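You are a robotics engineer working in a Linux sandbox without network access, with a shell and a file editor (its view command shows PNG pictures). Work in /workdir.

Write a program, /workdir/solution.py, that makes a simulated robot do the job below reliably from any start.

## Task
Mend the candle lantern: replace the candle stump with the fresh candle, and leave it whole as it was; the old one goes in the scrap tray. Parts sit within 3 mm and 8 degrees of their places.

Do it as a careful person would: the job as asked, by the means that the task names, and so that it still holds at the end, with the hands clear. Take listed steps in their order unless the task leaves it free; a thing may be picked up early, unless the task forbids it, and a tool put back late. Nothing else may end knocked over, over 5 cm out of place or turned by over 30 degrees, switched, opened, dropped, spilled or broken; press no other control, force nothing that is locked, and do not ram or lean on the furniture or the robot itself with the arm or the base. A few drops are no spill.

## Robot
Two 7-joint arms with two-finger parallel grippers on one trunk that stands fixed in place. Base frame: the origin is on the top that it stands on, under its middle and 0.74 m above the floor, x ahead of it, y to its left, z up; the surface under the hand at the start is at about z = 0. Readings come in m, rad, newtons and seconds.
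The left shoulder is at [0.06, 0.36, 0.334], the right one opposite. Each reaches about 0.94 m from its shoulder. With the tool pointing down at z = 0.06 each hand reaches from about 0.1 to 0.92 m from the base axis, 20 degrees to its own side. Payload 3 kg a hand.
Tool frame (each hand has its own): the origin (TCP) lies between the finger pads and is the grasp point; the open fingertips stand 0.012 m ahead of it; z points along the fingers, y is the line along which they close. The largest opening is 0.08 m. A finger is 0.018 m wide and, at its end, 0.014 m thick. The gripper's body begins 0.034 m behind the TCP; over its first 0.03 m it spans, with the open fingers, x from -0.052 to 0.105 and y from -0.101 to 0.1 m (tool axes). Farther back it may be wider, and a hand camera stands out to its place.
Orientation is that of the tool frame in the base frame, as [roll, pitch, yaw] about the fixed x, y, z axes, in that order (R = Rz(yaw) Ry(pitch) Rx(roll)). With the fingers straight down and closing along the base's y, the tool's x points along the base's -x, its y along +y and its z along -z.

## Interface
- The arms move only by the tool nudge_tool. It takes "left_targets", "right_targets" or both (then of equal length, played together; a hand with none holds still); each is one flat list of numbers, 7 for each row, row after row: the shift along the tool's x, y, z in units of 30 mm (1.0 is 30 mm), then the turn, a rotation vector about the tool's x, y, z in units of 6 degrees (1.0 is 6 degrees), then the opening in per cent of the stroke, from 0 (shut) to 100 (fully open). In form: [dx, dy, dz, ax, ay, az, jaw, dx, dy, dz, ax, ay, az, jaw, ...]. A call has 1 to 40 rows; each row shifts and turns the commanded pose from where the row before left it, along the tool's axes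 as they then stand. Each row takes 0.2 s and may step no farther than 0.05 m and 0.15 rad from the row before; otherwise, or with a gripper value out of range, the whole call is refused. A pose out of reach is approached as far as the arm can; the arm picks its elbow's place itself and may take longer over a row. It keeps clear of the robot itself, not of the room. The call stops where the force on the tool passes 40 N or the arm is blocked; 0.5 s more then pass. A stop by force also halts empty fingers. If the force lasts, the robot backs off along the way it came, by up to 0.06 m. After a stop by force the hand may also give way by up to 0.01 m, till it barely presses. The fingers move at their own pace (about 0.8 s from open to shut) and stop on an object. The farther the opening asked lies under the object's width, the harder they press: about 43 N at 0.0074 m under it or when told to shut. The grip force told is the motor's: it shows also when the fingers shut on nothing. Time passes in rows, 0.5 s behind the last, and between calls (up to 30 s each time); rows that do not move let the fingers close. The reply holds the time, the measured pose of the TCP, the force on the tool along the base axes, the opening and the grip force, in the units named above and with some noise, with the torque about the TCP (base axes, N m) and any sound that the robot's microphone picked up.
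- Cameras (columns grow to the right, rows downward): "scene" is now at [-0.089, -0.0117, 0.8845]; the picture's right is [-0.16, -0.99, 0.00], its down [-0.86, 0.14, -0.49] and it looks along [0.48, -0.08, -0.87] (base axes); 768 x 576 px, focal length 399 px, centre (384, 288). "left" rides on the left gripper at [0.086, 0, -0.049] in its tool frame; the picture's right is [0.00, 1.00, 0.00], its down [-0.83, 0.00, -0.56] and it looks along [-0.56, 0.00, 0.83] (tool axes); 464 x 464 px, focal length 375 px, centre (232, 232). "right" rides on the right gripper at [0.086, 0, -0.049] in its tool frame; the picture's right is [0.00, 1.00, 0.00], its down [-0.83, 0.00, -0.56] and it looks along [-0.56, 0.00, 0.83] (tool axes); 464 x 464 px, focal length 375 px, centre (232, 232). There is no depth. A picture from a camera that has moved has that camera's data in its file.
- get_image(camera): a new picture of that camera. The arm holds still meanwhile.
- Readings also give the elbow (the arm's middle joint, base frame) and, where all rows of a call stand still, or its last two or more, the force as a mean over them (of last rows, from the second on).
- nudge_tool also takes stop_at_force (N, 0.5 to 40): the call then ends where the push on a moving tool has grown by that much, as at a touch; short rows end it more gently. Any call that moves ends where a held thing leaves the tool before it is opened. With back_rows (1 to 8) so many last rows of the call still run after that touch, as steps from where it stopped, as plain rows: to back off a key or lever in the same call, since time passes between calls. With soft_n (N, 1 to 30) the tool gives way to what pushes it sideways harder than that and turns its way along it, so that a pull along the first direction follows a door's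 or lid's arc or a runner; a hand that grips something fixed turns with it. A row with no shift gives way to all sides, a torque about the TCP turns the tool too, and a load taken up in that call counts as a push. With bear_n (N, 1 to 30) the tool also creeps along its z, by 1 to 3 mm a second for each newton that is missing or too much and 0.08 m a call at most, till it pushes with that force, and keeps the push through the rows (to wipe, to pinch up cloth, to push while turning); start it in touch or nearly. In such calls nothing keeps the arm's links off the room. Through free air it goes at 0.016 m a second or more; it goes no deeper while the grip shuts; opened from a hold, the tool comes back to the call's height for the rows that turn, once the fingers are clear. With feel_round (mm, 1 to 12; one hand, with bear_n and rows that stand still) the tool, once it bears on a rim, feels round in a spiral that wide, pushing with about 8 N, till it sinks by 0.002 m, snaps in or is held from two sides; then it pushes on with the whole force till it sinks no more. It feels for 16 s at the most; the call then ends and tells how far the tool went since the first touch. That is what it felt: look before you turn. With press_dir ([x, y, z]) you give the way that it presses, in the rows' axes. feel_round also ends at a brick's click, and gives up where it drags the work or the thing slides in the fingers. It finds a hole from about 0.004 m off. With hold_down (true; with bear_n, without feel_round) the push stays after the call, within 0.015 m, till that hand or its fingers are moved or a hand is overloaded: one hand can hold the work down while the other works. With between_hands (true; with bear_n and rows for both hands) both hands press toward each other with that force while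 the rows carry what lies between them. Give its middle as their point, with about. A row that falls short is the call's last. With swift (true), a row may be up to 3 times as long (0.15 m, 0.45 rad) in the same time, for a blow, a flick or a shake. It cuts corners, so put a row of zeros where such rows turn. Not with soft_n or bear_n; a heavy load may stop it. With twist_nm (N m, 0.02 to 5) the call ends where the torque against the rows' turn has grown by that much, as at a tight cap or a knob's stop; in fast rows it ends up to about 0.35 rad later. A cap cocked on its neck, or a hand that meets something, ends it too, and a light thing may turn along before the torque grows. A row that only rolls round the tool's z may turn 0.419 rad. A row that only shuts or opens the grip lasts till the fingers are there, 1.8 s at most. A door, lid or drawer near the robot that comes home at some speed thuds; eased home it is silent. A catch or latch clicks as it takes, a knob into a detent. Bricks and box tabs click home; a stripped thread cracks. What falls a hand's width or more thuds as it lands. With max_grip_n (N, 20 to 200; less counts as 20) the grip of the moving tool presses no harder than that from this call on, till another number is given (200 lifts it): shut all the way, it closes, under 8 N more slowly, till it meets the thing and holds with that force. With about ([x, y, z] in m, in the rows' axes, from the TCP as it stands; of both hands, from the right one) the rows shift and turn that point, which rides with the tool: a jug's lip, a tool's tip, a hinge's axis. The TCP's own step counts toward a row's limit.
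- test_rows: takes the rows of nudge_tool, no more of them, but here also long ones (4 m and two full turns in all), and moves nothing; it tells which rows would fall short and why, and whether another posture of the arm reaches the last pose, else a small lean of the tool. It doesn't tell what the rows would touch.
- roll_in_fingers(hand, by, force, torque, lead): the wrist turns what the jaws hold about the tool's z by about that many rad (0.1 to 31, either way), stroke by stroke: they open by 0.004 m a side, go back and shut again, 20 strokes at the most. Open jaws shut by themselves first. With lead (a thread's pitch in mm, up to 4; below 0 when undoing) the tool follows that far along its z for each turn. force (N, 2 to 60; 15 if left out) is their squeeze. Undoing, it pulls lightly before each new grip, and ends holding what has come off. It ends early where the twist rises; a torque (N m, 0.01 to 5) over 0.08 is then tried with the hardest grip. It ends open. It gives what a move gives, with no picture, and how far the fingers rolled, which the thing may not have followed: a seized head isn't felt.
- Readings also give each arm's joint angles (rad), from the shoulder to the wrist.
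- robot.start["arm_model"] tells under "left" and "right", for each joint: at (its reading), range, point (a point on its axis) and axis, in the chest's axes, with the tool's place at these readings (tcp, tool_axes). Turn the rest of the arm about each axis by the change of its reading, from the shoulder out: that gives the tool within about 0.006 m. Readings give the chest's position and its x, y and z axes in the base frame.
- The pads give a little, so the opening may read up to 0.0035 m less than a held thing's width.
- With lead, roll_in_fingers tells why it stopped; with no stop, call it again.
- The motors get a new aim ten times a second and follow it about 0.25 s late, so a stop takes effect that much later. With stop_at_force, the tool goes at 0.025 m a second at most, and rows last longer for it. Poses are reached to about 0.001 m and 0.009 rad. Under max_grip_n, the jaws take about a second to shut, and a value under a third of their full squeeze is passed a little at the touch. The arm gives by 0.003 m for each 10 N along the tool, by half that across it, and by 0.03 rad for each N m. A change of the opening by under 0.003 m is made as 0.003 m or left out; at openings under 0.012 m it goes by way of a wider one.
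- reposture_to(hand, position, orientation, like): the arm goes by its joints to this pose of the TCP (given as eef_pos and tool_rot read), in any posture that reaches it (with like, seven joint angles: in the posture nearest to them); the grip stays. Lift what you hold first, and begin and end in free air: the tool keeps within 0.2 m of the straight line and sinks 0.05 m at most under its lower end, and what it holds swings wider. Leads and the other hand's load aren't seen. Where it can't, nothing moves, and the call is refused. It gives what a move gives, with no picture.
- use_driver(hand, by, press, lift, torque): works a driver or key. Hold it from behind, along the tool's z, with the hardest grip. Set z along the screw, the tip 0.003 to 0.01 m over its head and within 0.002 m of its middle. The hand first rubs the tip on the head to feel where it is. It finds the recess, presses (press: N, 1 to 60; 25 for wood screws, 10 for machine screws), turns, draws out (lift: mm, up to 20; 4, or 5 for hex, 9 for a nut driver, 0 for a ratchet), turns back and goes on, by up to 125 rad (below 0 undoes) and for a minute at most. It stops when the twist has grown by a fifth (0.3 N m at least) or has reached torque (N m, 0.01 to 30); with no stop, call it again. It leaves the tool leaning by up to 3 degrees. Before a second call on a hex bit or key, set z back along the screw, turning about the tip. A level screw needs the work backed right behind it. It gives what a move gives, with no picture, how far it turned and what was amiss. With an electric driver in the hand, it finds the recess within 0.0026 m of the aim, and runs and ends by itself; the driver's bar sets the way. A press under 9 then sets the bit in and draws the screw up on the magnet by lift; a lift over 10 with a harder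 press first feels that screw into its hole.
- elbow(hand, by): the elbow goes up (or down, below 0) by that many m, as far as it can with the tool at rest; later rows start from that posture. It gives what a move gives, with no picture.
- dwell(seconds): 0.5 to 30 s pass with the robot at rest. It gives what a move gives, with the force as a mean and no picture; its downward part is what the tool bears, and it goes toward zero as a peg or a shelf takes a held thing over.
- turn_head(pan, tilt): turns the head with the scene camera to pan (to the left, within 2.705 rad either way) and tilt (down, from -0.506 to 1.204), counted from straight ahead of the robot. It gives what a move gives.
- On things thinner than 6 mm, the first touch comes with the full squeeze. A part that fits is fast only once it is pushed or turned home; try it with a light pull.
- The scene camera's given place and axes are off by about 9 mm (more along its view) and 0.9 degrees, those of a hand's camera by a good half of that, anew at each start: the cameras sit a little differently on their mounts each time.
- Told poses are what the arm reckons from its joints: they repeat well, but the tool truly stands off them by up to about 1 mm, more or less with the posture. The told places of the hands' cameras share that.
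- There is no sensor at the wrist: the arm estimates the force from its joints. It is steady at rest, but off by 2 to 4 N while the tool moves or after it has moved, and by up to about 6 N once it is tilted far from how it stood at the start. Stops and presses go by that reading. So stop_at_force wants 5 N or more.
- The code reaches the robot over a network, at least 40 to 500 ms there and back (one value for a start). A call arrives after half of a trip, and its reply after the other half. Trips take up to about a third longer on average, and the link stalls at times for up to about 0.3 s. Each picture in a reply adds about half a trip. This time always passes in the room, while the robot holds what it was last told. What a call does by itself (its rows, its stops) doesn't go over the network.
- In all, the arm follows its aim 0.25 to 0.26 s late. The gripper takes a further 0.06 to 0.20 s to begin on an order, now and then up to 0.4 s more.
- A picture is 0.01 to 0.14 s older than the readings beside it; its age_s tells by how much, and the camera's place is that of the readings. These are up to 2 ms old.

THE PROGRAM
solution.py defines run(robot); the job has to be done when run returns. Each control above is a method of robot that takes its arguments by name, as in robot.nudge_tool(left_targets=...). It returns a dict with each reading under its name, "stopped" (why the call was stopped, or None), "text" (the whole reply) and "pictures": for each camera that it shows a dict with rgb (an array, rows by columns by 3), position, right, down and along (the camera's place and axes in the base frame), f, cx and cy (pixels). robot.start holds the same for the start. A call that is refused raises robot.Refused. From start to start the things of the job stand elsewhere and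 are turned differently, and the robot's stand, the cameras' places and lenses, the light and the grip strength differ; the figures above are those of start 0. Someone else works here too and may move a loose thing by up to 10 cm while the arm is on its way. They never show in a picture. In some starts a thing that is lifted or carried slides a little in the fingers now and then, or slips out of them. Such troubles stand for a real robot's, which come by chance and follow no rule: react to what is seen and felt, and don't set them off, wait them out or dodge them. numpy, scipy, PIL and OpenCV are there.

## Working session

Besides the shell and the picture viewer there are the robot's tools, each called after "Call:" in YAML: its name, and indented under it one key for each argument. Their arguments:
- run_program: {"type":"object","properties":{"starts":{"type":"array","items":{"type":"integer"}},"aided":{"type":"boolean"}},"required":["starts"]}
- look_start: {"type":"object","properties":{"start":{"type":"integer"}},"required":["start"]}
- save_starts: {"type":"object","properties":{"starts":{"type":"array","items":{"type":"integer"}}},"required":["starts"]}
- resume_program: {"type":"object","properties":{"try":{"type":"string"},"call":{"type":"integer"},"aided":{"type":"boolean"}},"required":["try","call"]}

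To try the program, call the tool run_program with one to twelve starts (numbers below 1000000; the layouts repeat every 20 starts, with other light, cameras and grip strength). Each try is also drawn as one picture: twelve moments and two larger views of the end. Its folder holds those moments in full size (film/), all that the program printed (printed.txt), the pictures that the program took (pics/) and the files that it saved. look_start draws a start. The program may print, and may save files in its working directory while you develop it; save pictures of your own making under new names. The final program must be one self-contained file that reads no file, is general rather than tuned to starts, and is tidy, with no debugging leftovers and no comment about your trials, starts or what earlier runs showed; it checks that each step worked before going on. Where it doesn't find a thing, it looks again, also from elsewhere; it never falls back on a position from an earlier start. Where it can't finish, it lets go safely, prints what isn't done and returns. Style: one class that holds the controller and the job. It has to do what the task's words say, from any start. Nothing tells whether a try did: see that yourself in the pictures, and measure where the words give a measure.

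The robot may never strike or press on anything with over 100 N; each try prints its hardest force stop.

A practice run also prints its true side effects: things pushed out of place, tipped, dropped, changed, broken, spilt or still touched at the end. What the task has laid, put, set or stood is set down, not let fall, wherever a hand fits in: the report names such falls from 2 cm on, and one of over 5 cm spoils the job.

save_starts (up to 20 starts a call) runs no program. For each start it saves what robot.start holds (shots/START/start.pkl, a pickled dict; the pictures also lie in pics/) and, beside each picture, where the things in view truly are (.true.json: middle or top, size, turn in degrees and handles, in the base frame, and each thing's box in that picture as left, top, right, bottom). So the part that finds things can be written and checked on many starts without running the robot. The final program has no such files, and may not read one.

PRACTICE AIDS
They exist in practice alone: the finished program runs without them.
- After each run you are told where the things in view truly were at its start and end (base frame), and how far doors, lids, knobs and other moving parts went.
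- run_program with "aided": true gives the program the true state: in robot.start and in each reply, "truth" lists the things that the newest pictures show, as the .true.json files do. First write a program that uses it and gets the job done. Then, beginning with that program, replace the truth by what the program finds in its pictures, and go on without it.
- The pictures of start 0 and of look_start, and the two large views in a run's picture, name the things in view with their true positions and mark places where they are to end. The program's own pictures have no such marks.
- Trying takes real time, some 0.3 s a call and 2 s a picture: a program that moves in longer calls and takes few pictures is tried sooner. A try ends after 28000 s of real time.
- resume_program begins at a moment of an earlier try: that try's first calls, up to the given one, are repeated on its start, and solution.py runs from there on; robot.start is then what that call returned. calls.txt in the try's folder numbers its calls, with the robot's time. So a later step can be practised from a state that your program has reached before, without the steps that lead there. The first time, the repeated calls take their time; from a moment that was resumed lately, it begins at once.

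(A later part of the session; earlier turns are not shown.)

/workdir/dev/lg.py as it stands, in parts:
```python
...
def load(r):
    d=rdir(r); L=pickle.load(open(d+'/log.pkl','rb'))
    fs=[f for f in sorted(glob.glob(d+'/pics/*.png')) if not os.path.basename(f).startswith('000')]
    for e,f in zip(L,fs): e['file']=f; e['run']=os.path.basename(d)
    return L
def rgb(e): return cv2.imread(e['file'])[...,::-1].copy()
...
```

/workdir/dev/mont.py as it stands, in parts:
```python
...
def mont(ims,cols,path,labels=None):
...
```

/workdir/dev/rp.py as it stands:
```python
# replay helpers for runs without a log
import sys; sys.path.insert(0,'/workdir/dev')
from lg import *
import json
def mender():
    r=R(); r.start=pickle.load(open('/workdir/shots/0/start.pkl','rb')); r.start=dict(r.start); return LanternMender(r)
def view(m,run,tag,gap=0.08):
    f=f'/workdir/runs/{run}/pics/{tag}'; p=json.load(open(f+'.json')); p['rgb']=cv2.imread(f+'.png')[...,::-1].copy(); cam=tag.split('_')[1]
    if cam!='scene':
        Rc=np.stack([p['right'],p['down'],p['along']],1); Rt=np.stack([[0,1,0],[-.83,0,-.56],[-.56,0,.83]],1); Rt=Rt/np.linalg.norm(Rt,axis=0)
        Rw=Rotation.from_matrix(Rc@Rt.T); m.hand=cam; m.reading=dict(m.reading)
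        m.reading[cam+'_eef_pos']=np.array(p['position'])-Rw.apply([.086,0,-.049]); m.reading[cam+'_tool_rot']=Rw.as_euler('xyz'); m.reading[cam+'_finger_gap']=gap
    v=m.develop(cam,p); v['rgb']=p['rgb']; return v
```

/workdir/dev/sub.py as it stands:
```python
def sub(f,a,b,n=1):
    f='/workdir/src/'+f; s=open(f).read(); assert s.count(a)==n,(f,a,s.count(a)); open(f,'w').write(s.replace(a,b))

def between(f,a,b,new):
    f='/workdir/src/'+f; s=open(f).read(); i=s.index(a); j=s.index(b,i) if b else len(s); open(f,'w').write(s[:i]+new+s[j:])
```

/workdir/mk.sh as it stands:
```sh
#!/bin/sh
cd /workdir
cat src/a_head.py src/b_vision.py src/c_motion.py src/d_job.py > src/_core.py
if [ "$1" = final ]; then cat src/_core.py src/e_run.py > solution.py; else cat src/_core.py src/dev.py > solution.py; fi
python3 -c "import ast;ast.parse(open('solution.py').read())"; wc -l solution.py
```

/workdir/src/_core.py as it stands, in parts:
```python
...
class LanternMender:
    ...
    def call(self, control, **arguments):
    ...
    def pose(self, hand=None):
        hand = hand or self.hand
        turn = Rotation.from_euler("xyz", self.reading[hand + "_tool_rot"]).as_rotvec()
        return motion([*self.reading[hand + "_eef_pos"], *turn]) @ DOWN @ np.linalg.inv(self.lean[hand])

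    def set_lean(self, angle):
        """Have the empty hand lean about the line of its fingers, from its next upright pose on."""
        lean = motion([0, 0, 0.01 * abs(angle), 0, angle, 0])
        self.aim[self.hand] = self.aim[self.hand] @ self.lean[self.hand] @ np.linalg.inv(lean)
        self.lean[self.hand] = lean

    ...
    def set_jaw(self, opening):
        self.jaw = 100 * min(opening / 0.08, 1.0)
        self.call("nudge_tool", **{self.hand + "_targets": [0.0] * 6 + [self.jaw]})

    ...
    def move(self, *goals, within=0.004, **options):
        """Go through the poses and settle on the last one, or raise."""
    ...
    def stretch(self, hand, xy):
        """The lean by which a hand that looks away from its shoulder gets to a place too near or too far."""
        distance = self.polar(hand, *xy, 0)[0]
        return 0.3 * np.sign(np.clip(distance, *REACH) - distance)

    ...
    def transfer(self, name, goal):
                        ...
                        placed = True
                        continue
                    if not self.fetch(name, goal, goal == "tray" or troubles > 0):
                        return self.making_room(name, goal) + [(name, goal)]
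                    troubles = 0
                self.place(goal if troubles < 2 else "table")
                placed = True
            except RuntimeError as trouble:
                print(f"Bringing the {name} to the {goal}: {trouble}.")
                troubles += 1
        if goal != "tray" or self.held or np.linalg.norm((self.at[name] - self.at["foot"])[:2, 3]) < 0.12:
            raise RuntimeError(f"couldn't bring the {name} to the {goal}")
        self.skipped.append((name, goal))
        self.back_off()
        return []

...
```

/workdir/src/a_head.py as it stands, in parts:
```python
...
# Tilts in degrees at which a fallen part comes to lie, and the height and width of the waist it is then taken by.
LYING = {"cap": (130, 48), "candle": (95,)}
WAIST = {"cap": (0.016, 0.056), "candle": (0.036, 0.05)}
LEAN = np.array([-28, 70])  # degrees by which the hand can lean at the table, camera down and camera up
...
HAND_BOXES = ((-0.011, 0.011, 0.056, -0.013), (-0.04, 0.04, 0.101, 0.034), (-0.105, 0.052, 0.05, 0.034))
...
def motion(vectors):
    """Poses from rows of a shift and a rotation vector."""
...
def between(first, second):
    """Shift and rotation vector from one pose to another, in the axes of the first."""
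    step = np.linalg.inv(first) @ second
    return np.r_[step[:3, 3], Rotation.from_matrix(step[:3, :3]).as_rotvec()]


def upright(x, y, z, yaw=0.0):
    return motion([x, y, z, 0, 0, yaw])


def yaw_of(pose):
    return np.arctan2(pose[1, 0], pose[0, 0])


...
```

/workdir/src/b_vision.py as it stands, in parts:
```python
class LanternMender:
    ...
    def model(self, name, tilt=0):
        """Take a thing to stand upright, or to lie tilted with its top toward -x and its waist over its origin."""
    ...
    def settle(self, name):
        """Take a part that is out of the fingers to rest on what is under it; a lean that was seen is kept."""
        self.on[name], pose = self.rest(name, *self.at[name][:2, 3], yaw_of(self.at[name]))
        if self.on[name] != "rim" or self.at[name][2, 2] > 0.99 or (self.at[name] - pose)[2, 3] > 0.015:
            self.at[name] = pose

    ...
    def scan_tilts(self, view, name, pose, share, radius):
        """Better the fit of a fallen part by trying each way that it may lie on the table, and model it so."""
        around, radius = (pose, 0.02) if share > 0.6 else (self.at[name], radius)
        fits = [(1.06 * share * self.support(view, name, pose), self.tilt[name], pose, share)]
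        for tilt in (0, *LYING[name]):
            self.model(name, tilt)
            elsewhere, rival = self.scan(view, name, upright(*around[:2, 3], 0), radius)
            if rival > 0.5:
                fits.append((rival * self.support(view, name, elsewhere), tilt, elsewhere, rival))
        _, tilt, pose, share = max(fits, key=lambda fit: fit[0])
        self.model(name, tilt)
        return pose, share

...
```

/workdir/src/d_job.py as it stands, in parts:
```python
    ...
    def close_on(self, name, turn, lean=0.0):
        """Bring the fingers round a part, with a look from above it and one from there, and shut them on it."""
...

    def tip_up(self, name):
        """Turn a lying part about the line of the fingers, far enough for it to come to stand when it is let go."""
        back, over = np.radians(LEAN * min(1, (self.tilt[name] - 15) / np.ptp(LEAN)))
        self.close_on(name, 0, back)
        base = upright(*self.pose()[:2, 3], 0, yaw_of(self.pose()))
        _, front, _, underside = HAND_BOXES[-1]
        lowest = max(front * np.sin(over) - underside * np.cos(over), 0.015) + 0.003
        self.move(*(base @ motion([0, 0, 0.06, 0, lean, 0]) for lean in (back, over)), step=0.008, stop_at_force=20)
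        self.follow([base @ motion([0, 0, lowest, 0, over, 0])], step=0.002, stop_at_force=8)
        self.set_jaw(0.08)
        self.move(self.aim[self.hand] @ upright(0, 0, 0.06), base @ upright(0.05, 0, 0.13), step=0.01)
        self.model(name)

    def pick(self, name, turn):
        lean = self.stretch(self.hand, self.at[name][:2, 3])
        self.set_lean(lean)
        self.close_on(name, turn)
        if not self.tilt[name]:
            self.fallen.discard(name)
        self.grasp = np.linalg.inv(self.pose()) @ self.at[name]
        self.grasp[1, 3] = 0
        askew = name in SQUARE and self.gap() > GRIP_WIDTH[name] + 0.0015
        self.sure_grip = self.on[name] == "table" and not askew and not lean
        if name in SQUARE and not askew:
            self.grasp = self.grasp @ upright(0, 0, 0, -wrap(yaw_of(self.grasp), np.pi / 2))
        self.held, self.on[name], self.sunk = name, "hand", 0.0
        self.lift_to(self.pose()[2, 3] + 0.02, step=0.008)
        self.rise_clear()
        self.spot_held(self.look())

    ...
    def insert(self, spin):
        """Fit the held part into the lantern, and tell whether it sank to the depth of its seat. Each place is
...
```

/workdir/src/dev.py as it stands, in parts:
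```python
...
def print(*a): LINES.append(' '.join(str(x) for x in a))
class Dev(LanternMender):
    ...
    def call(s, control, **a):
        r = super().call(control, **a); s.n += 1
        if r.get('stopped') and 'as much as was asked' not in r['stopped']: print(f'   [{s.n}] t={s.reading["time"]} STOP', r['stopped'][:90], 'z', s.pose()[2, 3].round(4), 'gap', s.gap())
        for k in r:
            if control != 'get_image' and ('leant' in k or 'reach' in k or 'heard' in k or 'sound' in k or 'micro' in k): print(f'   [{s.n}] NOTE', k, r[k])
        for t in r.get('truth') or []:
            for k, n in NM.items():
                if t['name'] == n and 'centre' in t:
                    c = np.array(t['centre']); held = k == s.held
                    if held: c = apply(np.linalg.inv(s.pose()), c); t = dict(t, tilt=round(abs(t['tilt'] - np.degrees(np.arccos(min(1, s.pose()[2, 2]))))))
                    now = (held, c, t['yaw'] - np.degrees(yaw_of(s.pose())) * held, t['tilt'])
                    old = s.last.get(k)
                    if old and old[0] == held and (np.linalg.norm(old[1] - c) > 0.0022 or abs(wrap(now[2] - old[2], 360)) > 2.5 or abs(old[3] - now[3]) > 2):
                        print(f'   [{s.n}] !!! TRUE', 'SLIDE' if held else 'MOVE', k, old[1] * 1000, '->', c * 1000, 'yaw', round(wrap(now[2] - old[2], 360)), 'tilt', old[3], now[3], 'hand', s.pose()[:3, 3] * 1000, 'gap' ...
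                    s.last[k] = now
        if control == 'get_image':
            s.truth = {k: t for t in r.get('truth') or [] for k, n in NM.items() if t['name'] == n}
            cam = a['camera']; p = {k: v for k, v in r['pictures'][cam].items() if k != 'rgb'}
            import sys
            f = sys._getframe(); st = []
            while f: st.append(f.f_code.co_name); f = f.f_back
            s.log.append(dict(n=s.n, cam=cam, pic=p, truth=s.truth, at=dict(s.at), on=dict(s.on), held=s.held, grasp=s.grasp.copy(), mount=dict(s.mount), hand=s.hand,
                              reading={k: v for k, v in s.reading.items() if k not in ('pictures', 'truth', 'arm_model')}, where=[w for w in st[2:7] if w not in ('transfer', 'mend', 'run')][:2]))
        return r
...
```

View /workdir/pics/m7014.png

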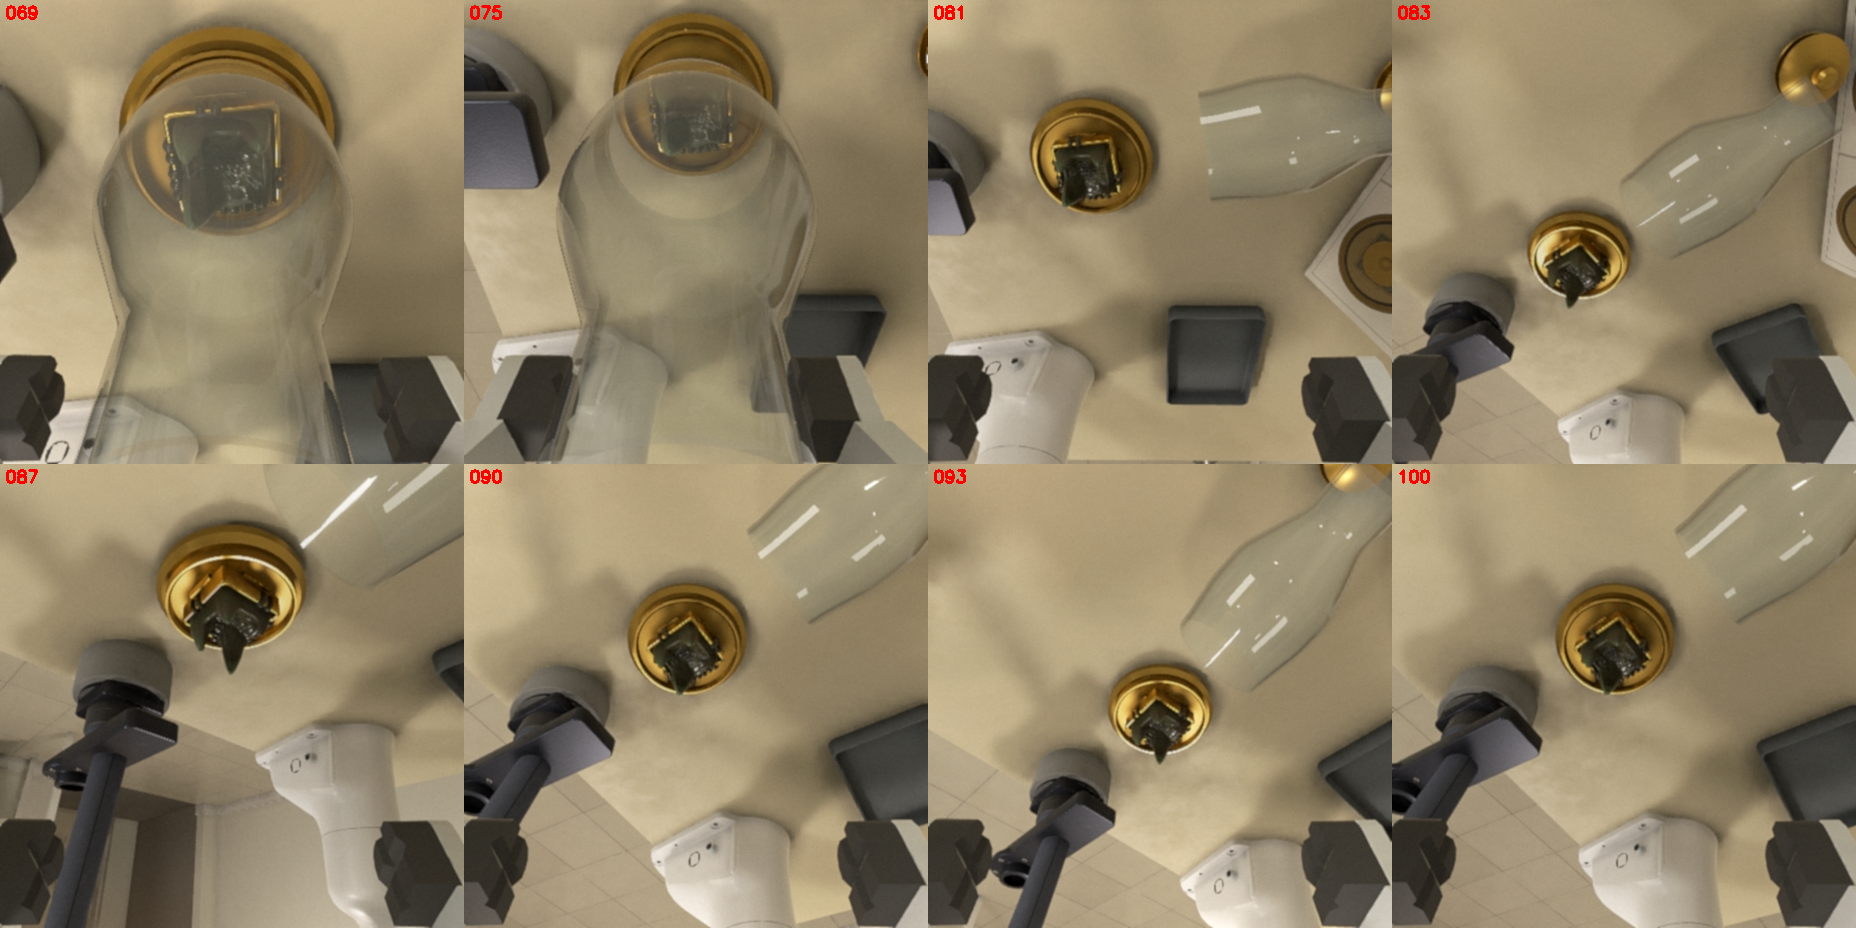

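```bash
cd /workdir && cat dev/lg.py dev/lie2.py | head -90; cat > solution.py <<'E'
def run(robot):
    r = robot.get_image(camera="left")
    for t in r.get("truth") or []: print(t)
E
```

```text
import sys,glob,pickle,cv2,numpy as np,os
sys.path.insert(0,'/workdir/dev')
from mont import mont
exec(open('/workdir/src/_core.py').read())
np.set_printoptions(precision=2, suppress=True, linewidth=200)
NM = {'foot': 'lantern foot', 'candle': 'fresh candle', 'tray': 'scrap tray', 'leaflet': 'leaflet', 'cap': 'smoke cap', 'chimney': 'glass chimney', 'stump': 'candle stump'}
HH = {'foot': .0125, 'candle': .032, 'leaflet': .133, 'cap': .026, 'chimney': .0875, 'stump': .029, 'tray': .004}
def rdir(r): return r if os.path.isdir(str(r)) else glob.glob(f'/workdir/runs/{int(r):03d}_*')[0]
def load(r):
    d=rdir(r); L=pickle.load(open(d+'/log.pkl','rb'))
    fs=[f for f in sorted(glob.glob(d+'/pics/*.png')) if not os.path.basename(f).startswith('000')]
    for e,f in zip(L,fs): e['file']=f; e['run']=os.path.basename(d)
    return L
def rgb(e): return cv2.imread(e['file'])[...,::-1].copy()
class R: pass
_m=None
def restore(e):
    global _m
    if _m is None:
        r=R(); r.start=e['reading']; _m=LanternMender(r)
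    m=_m; m.reading=e['reading']; m.at=dict(e['at']); m.on=dict(e['on']); m.held=e['held']; m.grasp=e['grasp'].copy(); m.mount=dict(e['mount']); m.hand=e['hand']
    p=dict(e['pic']); p['rgb']=rgb(e)
    return m,m.develop(e['cam'],p)
def draw(im,m,v,name,pose,col=(255,0,0)):
    pts,n,c=m.outline(v,name,pose,4)
    for u in m.project(v,apply(pose,pts)):
        if (u>=0).all() and u[0]<im.shape[1]-1 and u[1]<im.shape[0]-1: im[int(u[1]+.5),int(u[0]+.5)]=col
if __name__=='__main__':
    L=load(sys.argv[1]); a=int(sys.argv[2]) if len(sys.argv)>2 else 0; b=int(sys.argv[3]) if len(sys.argv)>3 else 9999
    L=[e for e in L if a<=e['n']<=b and (e['cam']!='scene' or a==b)]
    k=0.75 if len(L)>8 else 1
    mont([cv2.resize(rgb(e),None,fx=k,fy=k,interpolation=cv2.INTER_AREA) for e in L],min(len(L),5 if k<1 else 4),'/tmp/m.png',[f"{e['n']} {e['where'][0]}" for e in L])
import sys; sys.path.insert(0,'/workdir/dev')
from rp import *
from multiprocessing import Pool
import collections
def cases():
    out=[]; rng=np.random.default_rng(0)
    for d in sorted(sum((glob.glob(f'/workdir/runs/{r}_start*') for r in sys.argv[2:]),[])):
        if not os.path.exists(d+'/log.pkl'): continue
        L=load(d); seen=collections.Counter()
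        for i,e in enumerate(L):
            for n in ('cap','candle'):
                t=e['truth'].get(n)
                if not t or 'centre' not in t or e['held'] or e['cam']=='scene' or e['where'][0]=='calibrate': continue
                if np.linalg.norm(np.array(t['centre'][:2])-e['reading'][e['cam']+'_eef_pos'][:2])>0.075 or t['centre'][2]<0: continue
                if n=='candle' and e['on']['chimney']=='foot' and t['centre'][2]>0.04: continue
                key=(n,round(t['tilt']/10),round(t['centre'][2],2),round(e['reading'][e['cam']+'_eef_pos'][2],1),round(t['centre'][0]*20)); seen[key]+=1
                if seen[key]==1 and (t['tilt']>40 or rng.random()<float(sys.argv[1])): out.append((d,i,n))
    return out
def one(c):
    d,i,n=c; e=load(d)[i]; m,v=restore(e); t=e['truth'][n]; m.handled={n,'cap','chimney'}; m.fallen={n}; tc=np.array(t['centre']); m.model('cap'); m.model('candle')
    if t['tilt']>40: m.on[n]='table'; m.at[n]=upright(tc[0]+.01,tc[1]-.01,0)
    ok=m.spot(v,n); k=m.tilt[n]; off=np.linalg.norm(m.at[n][:2,3]-tc[:2]); want=min((0,*LYING[n]),key=lambda x:abs(x-t['tilt']))
    return (n,want,k if ok else None), f"{d[-8:]} {e['n']} {n} t{t['tilt']} zc {tc[2]} z{m.pose()[2,3]:.2f} -> {ok} {k} off {off*1000:.0f}"
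if __name__=='__main__':
    c=collections.Counter(); C=cases(); print(len(C),flush=True)
    with Pool(2) as P:
        for k,r in P.imap(one,C):
            c[k]+=1
            if k[1]!=k[2]: print(r,flush=True)
    print(c)
```

Call:
resume_program:
  try: "051_start7014"
  call: 64
  aided: true

```text
start 7014: the program ran to its end; ended at 149 s after 1 calls; force stops 0; side effects: none; picture: runs/052_start7014/film.png
truly, at the start (base frame, m): lantern foot middle [0.164, -0.001, 0.013], turned -84.0 degrees; fresh candle middle [0.364, 0.265, 0.032], turned -97.0 degrees; glass chimney middle [0.164, -0.001, 0.104], turned -84.0 degrees; smoke cap middle [0.164, -0.001, 0.209], turned -84.0 degrees; candle stump middle [0.164, -0.001, 0.045], turned -84.0 degrees; scrap tray top [0.31, -0.31, 0.004], turned -90.0 degrees; leaflet middle [0.572, 0.017, 0.133], turned -108.0 degrees; scrap tray middle [0.31, -0.31, 0.013], turned -90.0 degrees
truly, at the end (base frame, m): lantern foot middle [0.164, -0.001, 0.013], turned -84.0 degrees; fresh candle middle [0.364, 0.265, 0.032], turned -97.0 degrees; glass chimney middle [0.36, 0.045, 0.053], turned -78.0 degrees; smoke cap middle [0.457, 0.076, 0.026], turned -87.0 degrees; candle stump middle [0.164, -0.001, 0.045], turned -84.0 degrees; scrap tray top [0.31, -0.31, 0.004], turned -90.0 degrees; leaflet middle [0.572, 0.017, 0.133], turned -108.0 degrees
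{'name': 'lantern foot', 'centre': [0.164, -0.001, 0.013], 'size': [0.124, 0.124, 0.025], 'yaw': -84.0, 'tilt': 0, 'foot_top_z': [0.0, 0.025]}
{'name': 'fresh candle', 'centre': [0.364, 0.265, 0.032], 'size': [0.058, 0.058, 0.064], 'yaw': -97.0, 'tilt': 0, 'foot_top_z': [0.0, 0.064]}
{'name': 'glass chimney', 'centre': [0.36, 0.045, 0.053], 'size': [0.104, 0.104, 0.175], 'yaw': -78.0, 'tilt': 86, 'foot_top_z': [-0.013, 0.12]}
{'name': 'smoke cap', 'centre': [0.457, 0.076, 0.026], 'size': [0.058, 0.058, 0.052], 'yaw': -87.0, 'tilt': 0, 'foot_top_z': [0.0, 0.052]}
{'name': 'candle stump', 'centre': [0.164, -0.001, 0.045], 'size': [0.058, 0.058, 0.058], 'yaw': -84.0, 'tilt': 0, 'foot_top_z': [0.016, 0.074]}
{'name': 'scrap tray', 'top': [0.31, -0.31, 0.004], 'size': [0.194, 0.124], 'yaw': -90.0}
{'name': 'leaflet', 'centre': [0.572, 0.017, 0.133], 'size': [0.42, 0.193, 0.265], 'yaw': -108.0, 'tilt': 0, 'foot_top_z': [0.0, 0.265]}
```

```bash
cd /workdir && cp -r src src_bak8 && python3 - <<'E'
import sys; sys.path.insert(0,'dev')
from sub import sub, between
sub('a_head.py', '''LYING = {"cap": (130, 48), "candle": (95,)}
WAIST = {"cap": (0.016, 0.056), "candle": (0.036, 0.05)}''', '''LYING = {"cap": (130, 48), "chimney": (88,), "candle": (95,)}
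WAIST = {"cap": (0.016, 0.056), "chimney": (0.16, 0.053), "candle": (0.036, 0.05)}''')
sub('b_vision.py', """        around, radius = (pose, 0.02) if share > 0.6 else (self.at[name], radius)
""", """        around, radius = (pose, 0.02) if share > 0.6 else (self.at[name], radius + WAIST[name][0])
""")
between('d_job.py', '    def tip_up(', '        self.close_on(name, turn)', '''    def tip_up(self, name):
        """Turn a lying part about the line of the fingers, far enough for it to come to stand when it is let go."""
        back, over = np.radians(LEAN * min(1, (self.tilt[name] - 15 * (name != "chimney")) / np.ptp(LEAN)))
        self.close_on(name, 0, back)
        base = upright(*self.pose()[:2, 3], 0, yaw_of(self.pose()))
        _, front, _, underside = HAND_BOXES[-1]
        low = max(front * np.sin(over) - underside * np.cos(over), 0.015, WAIST[name][0] - 0.013) + 0.003
        high = max(low + 0.03, 0.06)
        self.move(*(base @ motion([0, 0, high, 0, lean, 0]) for lean in (back, over)), step=0.008, stop_at_force=20)
        self.follow([base @ motion([0, 0, low, 0, over, 0])], step=0.002, stop_at_force=8)
        self.set_jaw(0.08)
        self.move(self.aim[self.hand] @ upright(0, 0, 0.06), base @ upright(0.05, 0, high + 0.07), step=0.01)
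        self.model(name)

    def pick(self, name, turn):
        lean = self.stretch(self.hand, self.at[name][:2, 3])
        if name == "chimney" and self.tilt[name]:  # the hand has to lean away from its belly
            lean = -0.35 * np.cos(turn)
        self.set_lean(lean)
''')
E
cat > src/chaos5.py <<'E'
# practice only: lets go of the chimney while it moves off or onto the foot
class Chaos(Dev):
    def __init__(s, robot):
        super().__init__(robot)
        s.rng = np.random.default_rng(int(robot.start['pictures']['scene']['rgb'][::50, ::50].sum()))
        s.left = DROPS; s.goal = None
    def place(s, goal):
        s.goal = goal; return super().place(goal)
    def follow(s, goals, step=0.03, **g):
        if s.left and s.held == 'chimney' and not s.tilt['chimney'] and s.goal == WHEN and len(goals) > 3:
            pts = [a @ motion(between(a, b) * f) for a, b in zip(goals, goals[1:]) for f in (0, .25, .5, .75)]
            d = [np.linalg.norm((p - s.at['foot'])[:2, 3]) for p in pts]
            ok = [i for i, x in enumerate(d) if NEAR[0] < x < NEAR[1]]
            if ok:
                i = s.rng.choice(ok); s.left -= 1
                super().follow(list(goals[:i // 4 + 1]) + [pts[i]], step)
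                print(f'   [{s.n}] CHAOS drop', round(d[i], 3), 'z', s.at['chimney'][2, 3].round(3))
                s.held = None; s.set_jaw(0.08); s.call('dwell', seconds=2.0)
                s.fallen.add('chimney'); s.settle('chimney')
                raise RuntimeError('the chimney slipped out of the fingers')
        return super().follow(goals, step, **g)
    def transfer(s, name, goal):
        if not s.left and STOP and name == 'stump': raise RuntimeError('enough')
        return super().transfer(name, goal)
Dev = Chaos
E
cat > mkc5.sh <<'E'
#!/bin/sh
cd /workdir; ./mk.sh >/dev/null; (cat solution.py; echo "DROPS, WHEN, NEAR, STOP = $1"; cat src/chaos5.py) > /tmp/s.py; mv /tmp/s.py solution.py; python3 -c "import ast;ast.parse(open('solution.py').read())"
E
chmod +x mkc5.sh; ./mkc5.sh "1, 'table', (0.03, 0.09), True"; echo ok
```

```text
ok
```

Call:
run_program:
  starts: [414,400,402,405,409,411]
  aided: true

```text
start 414: the program ran to its end; ended at 591 s after 150 calls; force stops 0; side effects: none; picture: runs/053_start414/film.png
truly, at the start (base frame, m): lantern foot middle [0.164, -0.001, 0.013], turned -84.0 degrees; fresh candle middle [0.364, 0.265, 0.032], turned -97.0 degrees; glass chimney middle [0.164, -0.001, 0.104], turned -84.0 degrees; smoke cap middle [0.164, -0.001, 0.209], turned -84.0 degrees; candle stump middle [0.164, -0.001, 0.045], turned -84.0 degrees; scrap tray top [0.31, -0.31, 0.004], turned -90.0 degrees; leaflet middle [0.572, 0.017, 0.133], turned -108.0 degrees
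truly, at the end (base frame, m): lantern foot middle [0.164, -0.001, 0.013], turned -84.0 degrees; glass chimney middle [0.308, 0.089, 0.048], turned -42.0 degrees; candle stump middle [0.164, 0.0, 0.045], turned -84.0 degrees; scrap tray top [0.31, -0.31, 0.004], turned -90.0 degrees

start 400: the program ran to its end; ended at 1543 s after 246 calls; force stops 0; side effects: none; picture: runs/053_start400/film.png
truly, at the start (base frame, m): lantern foot middle [0.251, 0.001, 0.013], turned -43.0 degrees; fresh candle middle [0.362, 0.24, 0.032], turned 156.0 degrees; glass chimney middle [0.251, 0.001, 0.104], turned -43.0 degrees; smoke cap middle [0.251, 0.001, 0.209], turned -43.0 degrees; candle stump middle [0.251, 0.001, 0.045], turned -43.0 degrees; scrap tray top [0.31, -0.36, 0.004], turned -90.0 degrees; leaflet middle [0.604, 0.012, 0.133], turned -72.0 degrees
truly, at the end (base frame, m): lantern foot middle [0.251, 0.001, 0.013], turned -43.0 degrees; fresh candle middle [0.362, 0.24, 0.032], turned 156.0 degrees; glass chimney middle [0.469, -0.19, 0.048], turned 156.0 degrees; smoke cap middle [0.488, 0.333, 0.026], turned -43.0 degrees; candle stump middle [0.25, 0.001, 0.045], turned -43.0 degrees; scrap tray top [0.31, -0.36, 0.004], turned -90.0 degrees; leaflet middle [0.604, 0.012, 0.133], turned -72.0 degrees

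start 402: the program ran to its end; ended at 906 s after 187 calls; force stops 0; side effects: none; picture: runs/053_start402/film.png
truly, at the start (base frame, m): lantern foot middle [0.394, 0.107, 0.013], turned -97.0 degrees; fresh candle middle [0.22, 0.229, 0.032], turned 24.0 degrees; glass chimney middle [0.394, 0.107, 0.104], turned -97.0 degrees; smoke cap middle [0.394, 0.107, 0.209], turned -97.0 degrees; candle stump middle [0.394, 0.107, 0.045], turned -97.0 degrees; scrap tray top [0.31, -0.21, 0.004], turned -90.0 degrees; leaflet middle [0.615, 0.141, 0.133], turned -89.0 degrees
truly, at the end (base frame, m): lantern foot middle [0.394, 0.107, 0.013], turned -97.0 degrees; fresh candle middle [0.22, 0.229, 0.032], turned 24.0 degrees; glass chimney middle [0.421, -0.121, 0.048], turned 138.0 degrees; smoke cap middle [0.391, 0.293, 0.026], turned -97.0 degrees; candle stump middle [0.395, 0.107, 0.045], turned -97.0 degrees; scrap tray top [0.31, -0.21, 0.004], turned -90.0 degrees; leaflet middle [0.615, 0.141, 0.133], turned -89.0 degrees

start 405: the program ran to its end; ended at 437 s after 139 calls; force stops 0; side effects: none; picture: runs/053_start405/film.png
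truly, at the start (base frame, m): lantern foot middle [0.288, 0.037, 0.013], turned -98.0 degrees; fresh candle middle [0.268, 0.263, 0.032], turned -138.0 degrees; glass chimney middle [0.288, 0.037, 0.104], turned -98.0 degrees; smoke cap middle [0.288, 0.037, 0.209], turned -98.0 degrees; candle stump middle [0.288, 0.037, 0.045], turned -98.0 degrees; scrap tray top [0.26, -0.26, 0.004], turned -90.0 degrees; leaflet middle [0.575, -0.046, 0.133], turned -93.0 degrees
truly, at the end (base frame, m): lantern foot middle [0.288, 0.037, 0.013], turned -98.0 degrees; fresh candle middle [0.268, 0.263, 0.032], turned -138.0 degrees; glass chimney middle [0.427, 0.239, 0.048], turned 105.0 degrees; smoke cap middle [0.406, 0.432, 0.026], turned -99.0 degrees; candle stump middle [0.288, 0.036, 0.045], turned -97.0 degrees; scrap tray top [0.26, -0.26, 0.004], turned -90.0 degrees

start 409: the program ran to its end; ended at 503 s after 157 calls; force stops 0; side effects: none; picture: runs/053_start409/film.png
truly, at the start (base frame, m): lantern foot middle [0.355, 0.017, 0.013], turned -13.0 degrees; fresh candle middle [0.367, 0.185, 0.032], turned 137.0 degrees; glass chimney middle [0.355, 0.017, 0.104], turned -13.0 degrees; smoke cap middle [0.355, 0.017, 0.209], turned -13.0 degrees; candle stump middle [0.355, 0.017, 0.045], turned -13.0 degrees; scrap tray top [0.31, -0.31, 0.004], turned -90.0 degrees; leaflet middle [0.579, -0.059, 0.133], turned -81.0 degrees
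truly, at the end (base frame, m): lantern foot middle [0.355, 0.017, 0.013], turned -13.0 degrees; fresh candle middle [0.358, 0.22, 0.032], turned 149.0 degrees; glass chimney middle [0.442, 0.179, 0.048], turned -55.0 degrees; smoke cap middle [0.19, -0.061, 0.026], turned -13.0 degrees; candle stump middle [0.355, 0.017, 0.045], turned -13.0 degrees; scrap tray top [0.31, -0.31, 0.004], turned -90.0 degrees

start 411: the program ran to its end; ended at 1123 s after 216 calls; force stops 0; side effects: none; picture: runs/053_start411/film.png
truly, at the start (base frame, m): lantern foot middle [0.429, 0.055, 0.013], turned -19.0 degrees; fresh candle middle [0.299, 0.194, 0.032], turned 138.0 degrees; glass chimney middle [0.429, 0.055, 0.104], turned -19.0 degrees; smoke cap middle [0.429, 0.055, 0.209], turned -19.0 degrees; candle stump middle [0.429, 0.055, 0.045], turned -19.0 degrees; scrap tray top [0.31, -0.31, 0.004], turned -90.0 degrees; leaflet middle [0.625, -0.063, 0.133], turned -91.0 degrees
truly, at the end (base frame, m): lantern foot middle [0.429, 0.055, 0.013], turned -19.0 degrees; fresh candle middle [0.299, 0.194, 0.032], turned 138.0 degrees; glass chimney middle [0.48, 0.322, 0.048], turned -13.0 degrees; smoke cap middle [0.266, -0.028, 0.026], turned -19.0 degrees; candle stump middle [0.429, 0.054, 0.045], turned -20.0 degrees; scrap tray top [0.31, -0.31, 0.004], turned -90.0 degrees; scrap tray middle [0.31, -0.31, 0.013], turned -90.0 degrees
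```

```bash
cd /workdir && for d in runs/053_start*; do echo "## $d"; sed -n '/CHAOS drop/,$p' $d/dev.txt | grep -E "CHAOS drop|TRUE|Bringing|STOP|Error|withdraw|picked|touch|spot chim|TIP|END" | sed 's/hand \[.*//; s/q \[.*//; s/Bringing the //; s/!!! TRUE //; s/CHAOS //; s/  */ /g' | grep -v "slipped out" | cut -c1-190 | head -12; tail -1 $d/dev.txt; done
```

```text
## runs/053_start400
 [64] drop 0.07 z 0.108
 [69] ['look_round', 'find'] spot chimney True LYING 88 [0.05, 112, 0.58, 96] err [2.3 2. 5.3] yaw -5.3 tilt 0.0/104 z=0.319
chimney to the table: the left hand fell 0.006 m short.
 [77] ['look_round', 'find'] spot chimney True LYING 88 [0.51, 155, 0.45, 155] err [-3.4 2.7 5.3] yaw -9.6 tilt 0.0/104 z=0.320
 [98] ['look_round', 'find'] spot chimney True LYING 88 [0.55, 146, 0.55, 149] err [-1.3 -2.8 5.3] yaw -20.9 tilt 0.0/104 z=0.323
 [101] ['close_on', 'pick'] spot chimney True LYING 88 [0.4, 159, 0.4, 39] err [ 3. -5.9 5.3] yaw -20.8 tilt 0.0/104 z=0.155
 [104] ['close_on', 'pick'] spot chimney True LYING 88 [0.27, 115, 0.63, 125] err [-64. 55.2 5.3] yaw -17.6 tilt 0.0/104 z=0.059
chimney to the table: the chimney has moved by 0.236 m.
 [109] ['look_round', 'find'] spot chimney True LYING 88 [0.38, 126, 0.57, 128] err [-2.7 -6.5 5.3] yaw -23.7 tilt 0.0/104 z=0.322
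 [112] ['close_on', 'pick'] spot chimney True LYING 88 [0.38, 163, 0.37, 35] err [ 2.6 -7.4 5.3] yaw -21.2 tilt 0.0/104 z=0.154
 [116] ['close_on', 'pick'] spot chimney True LYING 88 [0.22, 126, 0.67, 136] err [-63.3 56.2 5.3] yaw -18.6 tilt 0.0/104 z=0.059
chimney to the table: the chimney has moved by 0.236 m.
END calls 246 pics 67 t 1542.8 real 2015
## runs/053_start402
 [62] drop 0.05 z 0.108
 [64] MOVE chimney [ 425. -110. 50.] -> [ 421. -121. 48.] yaw -38 tilt 92 104 
 [67] ['look_round', 'find'] spot chimney True [0.13, 69, 0.3, 0.42] err [-30.6 170.3 58.3] yaw 42.6 tilt 26.3/104 z=0.320
 [71] ['close_on', 'pick'] spot chimney False [0.05, 67, 0.35, 0.38] err [-30.6 170.3 58.3] yaw 42.6 tilt 26.3/104 z=0.239
chimney to the table: lost sight of the chimney.
 [74] ['look_round', 'find'] spot chimney True [0.56, 115, 0.32, 0.39] err [-27.6 180.4 63.4] yaw 42.6 tilt 26.3/104 z=0.320
 [78] ['close_on', 'pick'] spot chimney False [0.02, 47, 0.33, 0.35] err [-27.6 180.4 63.4] yaw 42.6 tilt 26.3/104 z=0.244
chimney to the table: lost sight of the chimney.
 [81] ['look_round', 'find'] spot chimney True [0.45, 97, 0.41, 0.44] err [-26.8 183. 64.7] yaw 42.6 tilt 26.3/104 z=0.320
 [85] ['close_on', 'pick'] spot chimney False [0.03, 34, 0.33, 0.23] err [-26.8 183. 64.7] yaw 42.6 tilt 26.3/104 z=0.245
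chimney to the table: lost sight of the chimney.
 [88] ['look_round', 'find'] spot chimney True [0.43, 97, 0.38, 0.36] err [-26.3 183.4 65. ] yaw 42.6 tilt 26.3/104 z=0.321
END calls 187 pics 53 t 905.5 real 1357
## runs/053_start405
 [59] drop 0.066 z 0.108
 [60] MOVE leaflet [575. -46. 133.] -> [597. -47. 133.] yaw -6 tilt 0 0 
 [61] MOVE chimney [460. 175. 49.] -> [427. 239. 48.] yaw 127 tilt 100 104 
 [64] ['look_round', 'find'] spot chimney False [0.04, 53, 30, 0.47] err [ -60.9 -147.4 50.1] yaw -16.5 tilt 18.9/104 z=0.321
 [66] ['look_round', 'find'] spot chimney True [0.16, 45, 35, 0.19] err [-135.8 -430. 39.5] yaw -15.0 tilt 0.0/104 z=0.320
 [69] ['close_on', 'pick'] spot chimney False [0.11, 45, 0.29, 0.5] err [-135.8 -430. 64.5] yaw -15.0 tilt 0.0/104 z=0.249
chimney to the table: lost sight of the chimney.
 [72] ['look_round', 'find'] spot chimney True [0.22, 55, 37, 0.42] err [-135.7 -436.1 39.5] yaw -15.0 tilt 0.0/104 z=0.320
chimney to the table: the left hand fell 0.034 m short.
 [78] ['look_round', 'find'] spot chimney False [0.11, 41, 0.31, 0.48] err [-162.4 -461.2 55.8] yaw -17.8 tilt 24.7/104 z=0.292
 [80] ['look_round', 'find'] spot chimney True [0.11, 39, 36, 0.5] err [-112.9 -207.4 39.5] yaw -15.0 tilt 0.0/104 z=0.321
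 [83] ['close_on', 'pick'] spot chimney True [0.03, 35, 0.32, 0.41] err [-149.9 -410.8 64.5] yaw -15.0 tilt 0.0/104 z=0.249
END calls 139 pics 34 t 436.6 real 569
## runs/053_start409
 [62] drop 0.03 z 0.108
 [63] MOVE candle [367. 185. 32.] -> [358. 220. 32.] yaw 12 tilt 0 0 
 [63] MOVE leaflet [579. -59. 133.] -> [581. -60. 133.] yaw -1 tilt 0 0 
 [64] MOVE chimney [436. 174. 50.] -> [442. 179. 48.] yaw -15 tilt 97 104 
 [67] ['look_round', 'find'] spot chimney False [0.22, 57, 0.32, 0.45] err [ -81. -132.5 64.1] yaw -35.0 tilt 0.0/104 z=0.320
 [69] ['look_round', 'find'] spot chimney True [0.11, 38, 0.48, 0.5] err [ -40.8 -115.8 59. ] yaw -36.8 tilt 24.7/104 z=0.320
 [73] ['close_on', 'pick'] spot chimney False [0.09, 98, 0.42, 0.39] err [ -40.8 -115.8 59. ] yaw -36.8 tilt 24.7/104 z=0.240
chimney to the table: lost sight of the chimney.
 [77] ['look_round', 'find'] spot chimney False [0.26, 24, 0.4, 0.47] err [ -40.8 -115.8 59. ] yaw -36.8 tilt 24.7/104 z=0.320
 [79] ['look_round', 'find'] spot chimney True LYING 88 [0.41, 31, 0.37, 31] err [-162.9 -374.3 5.3] yaw 43.4 tilt 0.0/104 z=0.321
 [83] ['close_on', 'pick'] spot chimney False LYING 88 [0.03, 49, 0.22, 0.29] err [-162.9 -374.3 5.3] yaw 43.4 tilt 0.0/104 z=0.154
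chimney to the table: lost sight of the chimney.
END calls 155 pics 36 t 502.8 real 796
## runs/053_start411
 [61] drop 0.032 z 0.108
 [63] MOVE chimney [484. 321. 48.] -> [480. 322. 48.] yaw 0 tilt 104 104 
 [66] ['look_round', 'find'] spot chimney True LYING 88 [0.24, 16, 31, 38] err [-185.8 -530.4 5.3] yaw 0.5 tilt 0.0/104 z=0.320
 [70] ['close_on', 'pick'] spot chimney False LYING 88 [0.03, 55, 0.25, 0.29] err [-185.8 -530.4 5.3] yaw 0.5 tilt 0.0/104 z=0.155
chimney to the table: lost sight of the chimney.
 [74] ['look_round', 'find'] spot chimney True LYING 88 [0.09, 53, 0.3, 0.49] err [-162.1 -611.4 5.3] yaw 8.8 tilt 0.0/104 z=0.320
chimney to the table: the left hand fell 0.034 m short.
 [79] ['look_round', 'find'] spot chimney True LYING 88 [0.0, 55, 0.49, 66] err [-139.6 -612.5 5.3] yaw 4.6 tilt 0.0/104 z=0.320
 [82] ['close_on', 'pick'] spot chimney True LYING 88 [0.3, 131, 0.21, 0.43] err [-191. -555.6 5.3] yaw 4.2 tilt 0.0/104 z=0.155
chimney to the table: the chimney has moved by 0.134 m.
 [86] ['look_round', 'find'] spot chimney True LYING 88 [0.16, 61, 27, 62] err [-160.5 -612.1 5.3] yaw 11.9 tilt 0.0/104 z=0.320
chimney to the table: the left hand fell 0.043 m short.
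END calls 215 pics 52 t 1122.7 real 1429
## runs/053_start414
 [62] drop 0.057 z 0.108
 [63] MOVE cap [342. 20. 26.] -> [430. -17. 26.] yaw 17 tilt 0 0 
 [63] MOVE leaflet [572. 17. 133.] -> [576. 16. 133.] yaw 1 tilt 0 0 
 [64] MOVE candle [364. 265. 32.] -> [364. 269. 32.] yaw -5 tilt 0 0 
 [64] MOVE chimney [330. 135. 49.] -> [324. 73. 50.] yaw -163 tilt 97 93 
 [65] MOVE chimney [324. 73. 50.] -> [324. 50. 50.] yaw -1 tilt 93 93 
 [66] MOVE chimney [324. 50. 50.] -> [325. 43. 50.] yaw 0 tilt 93 93 
 [67] ['look_round', 'find'] spot chimney False [0.18, 49, 0.45, 0.49] err [-74.6 -26.2 48.8] yaw -3.7 tilt 20.1/93 z=0.320
 [69] ['look_round', 'find'] spot chimney True LYING 88 [0.12, 62, 0.5, 81] err [-78. -0. 3.3] yaw -2.9 tilt 0.0/93 z=0.319
 [84] picked cap left gap 0.0151 [ 0. 0. -48.6] 
 [85] MOVE chimney [325. 43. 50.] -> [310. 207. 48.] yaw 168 tilt 93 104 
 [86] MOVE chimney [310. 207. 48.] -> [311. 210. 48.] yaw 0 tilt 104 104 
END calls 150 pics 44 t 591.2 real 1007
```

```bash
cd /workdir && cat > /tmp/v.py <<'E'
import sys; sys.path.insert(0,'/workdir/dev')
from lg import *
ims=[];lab=[]
for st,ns in ((400,(69,101)),(402,(67,)),(405,(64,66)),(409,(67,69)),(411,(66,))):
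    L=load(f'/workdir/runs/053_start{st}')
    for e in L:
        if e['n'] in ns: ims.append(rgb(e)); lab.append(f"{st} {e['n']}")
mont(ims,4,'/workdir/pics/m.png',lab)
for st in (400,402,405,409,411,414):
    L=load(f'/workdir/runs/053_start{st}'); print(st,[ (e['n'],e['truth']['chimney']) for e in L if 'chimney' in e['truth'] and e['n']>68][:1], sum(e['cam']=='scene' for e in L))
E
python3 /tmp/v.py; nproc
```

```text
400 [(69, {'name': 'glass chimney', 'centre': [0.469, -0.19, 0.048], 'size': [0.104, 0.104, 0.175], 'yaw': 156.0, 'tilt': 104, 'foot_top_z': [-0.027, 0.123]})] 1
402 [(71, {'name': 'glass chimney', 'centre': [0.421, -0.121, 0.048], 'size': [0.104, 0.104, 0.175], 'yaw': 138.0, 'tilt': 104, 'foot_top_z': [-0.034, 0.13]})] 1
405 [(69, {'name': 'glass chimney', 'centre': [0.427, 0.239, 0.048], 'size': [0.104, 0.104, 0.175], 'yaw': 105.0, 'tilt': 104, 'foot_top_z': [-0.039, 0.135]})] 1
409 [(69, {'name': 'glass chimney', 'centre': [0.442, 0.179, 0.048], 'size': [0.104, 0.104, 0.175], 'yaw': -55.0, 'tilt': 104, 'foot_top_z': [-0.042, 0.138]})] 1
411 [(70, {'name': 'glass chimney', 'centre': [0.48, 0.322, 0.048], 'size': [0.104, 0.104, 0.175], 'yaw': -13.0, 'tilt': 104, 'foot_top_z': [-0.029, 0.125]})] 1
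414 [(69, {'name': 'glass chimney', 'centre': [0.325, 0.043, 0.05], 'size': [0.104, 0.104, 0.175], 'yaw': -87.0, 'tilt': 93, 'foot_top_z': [-0.02, 0.119]})] 1
2
```

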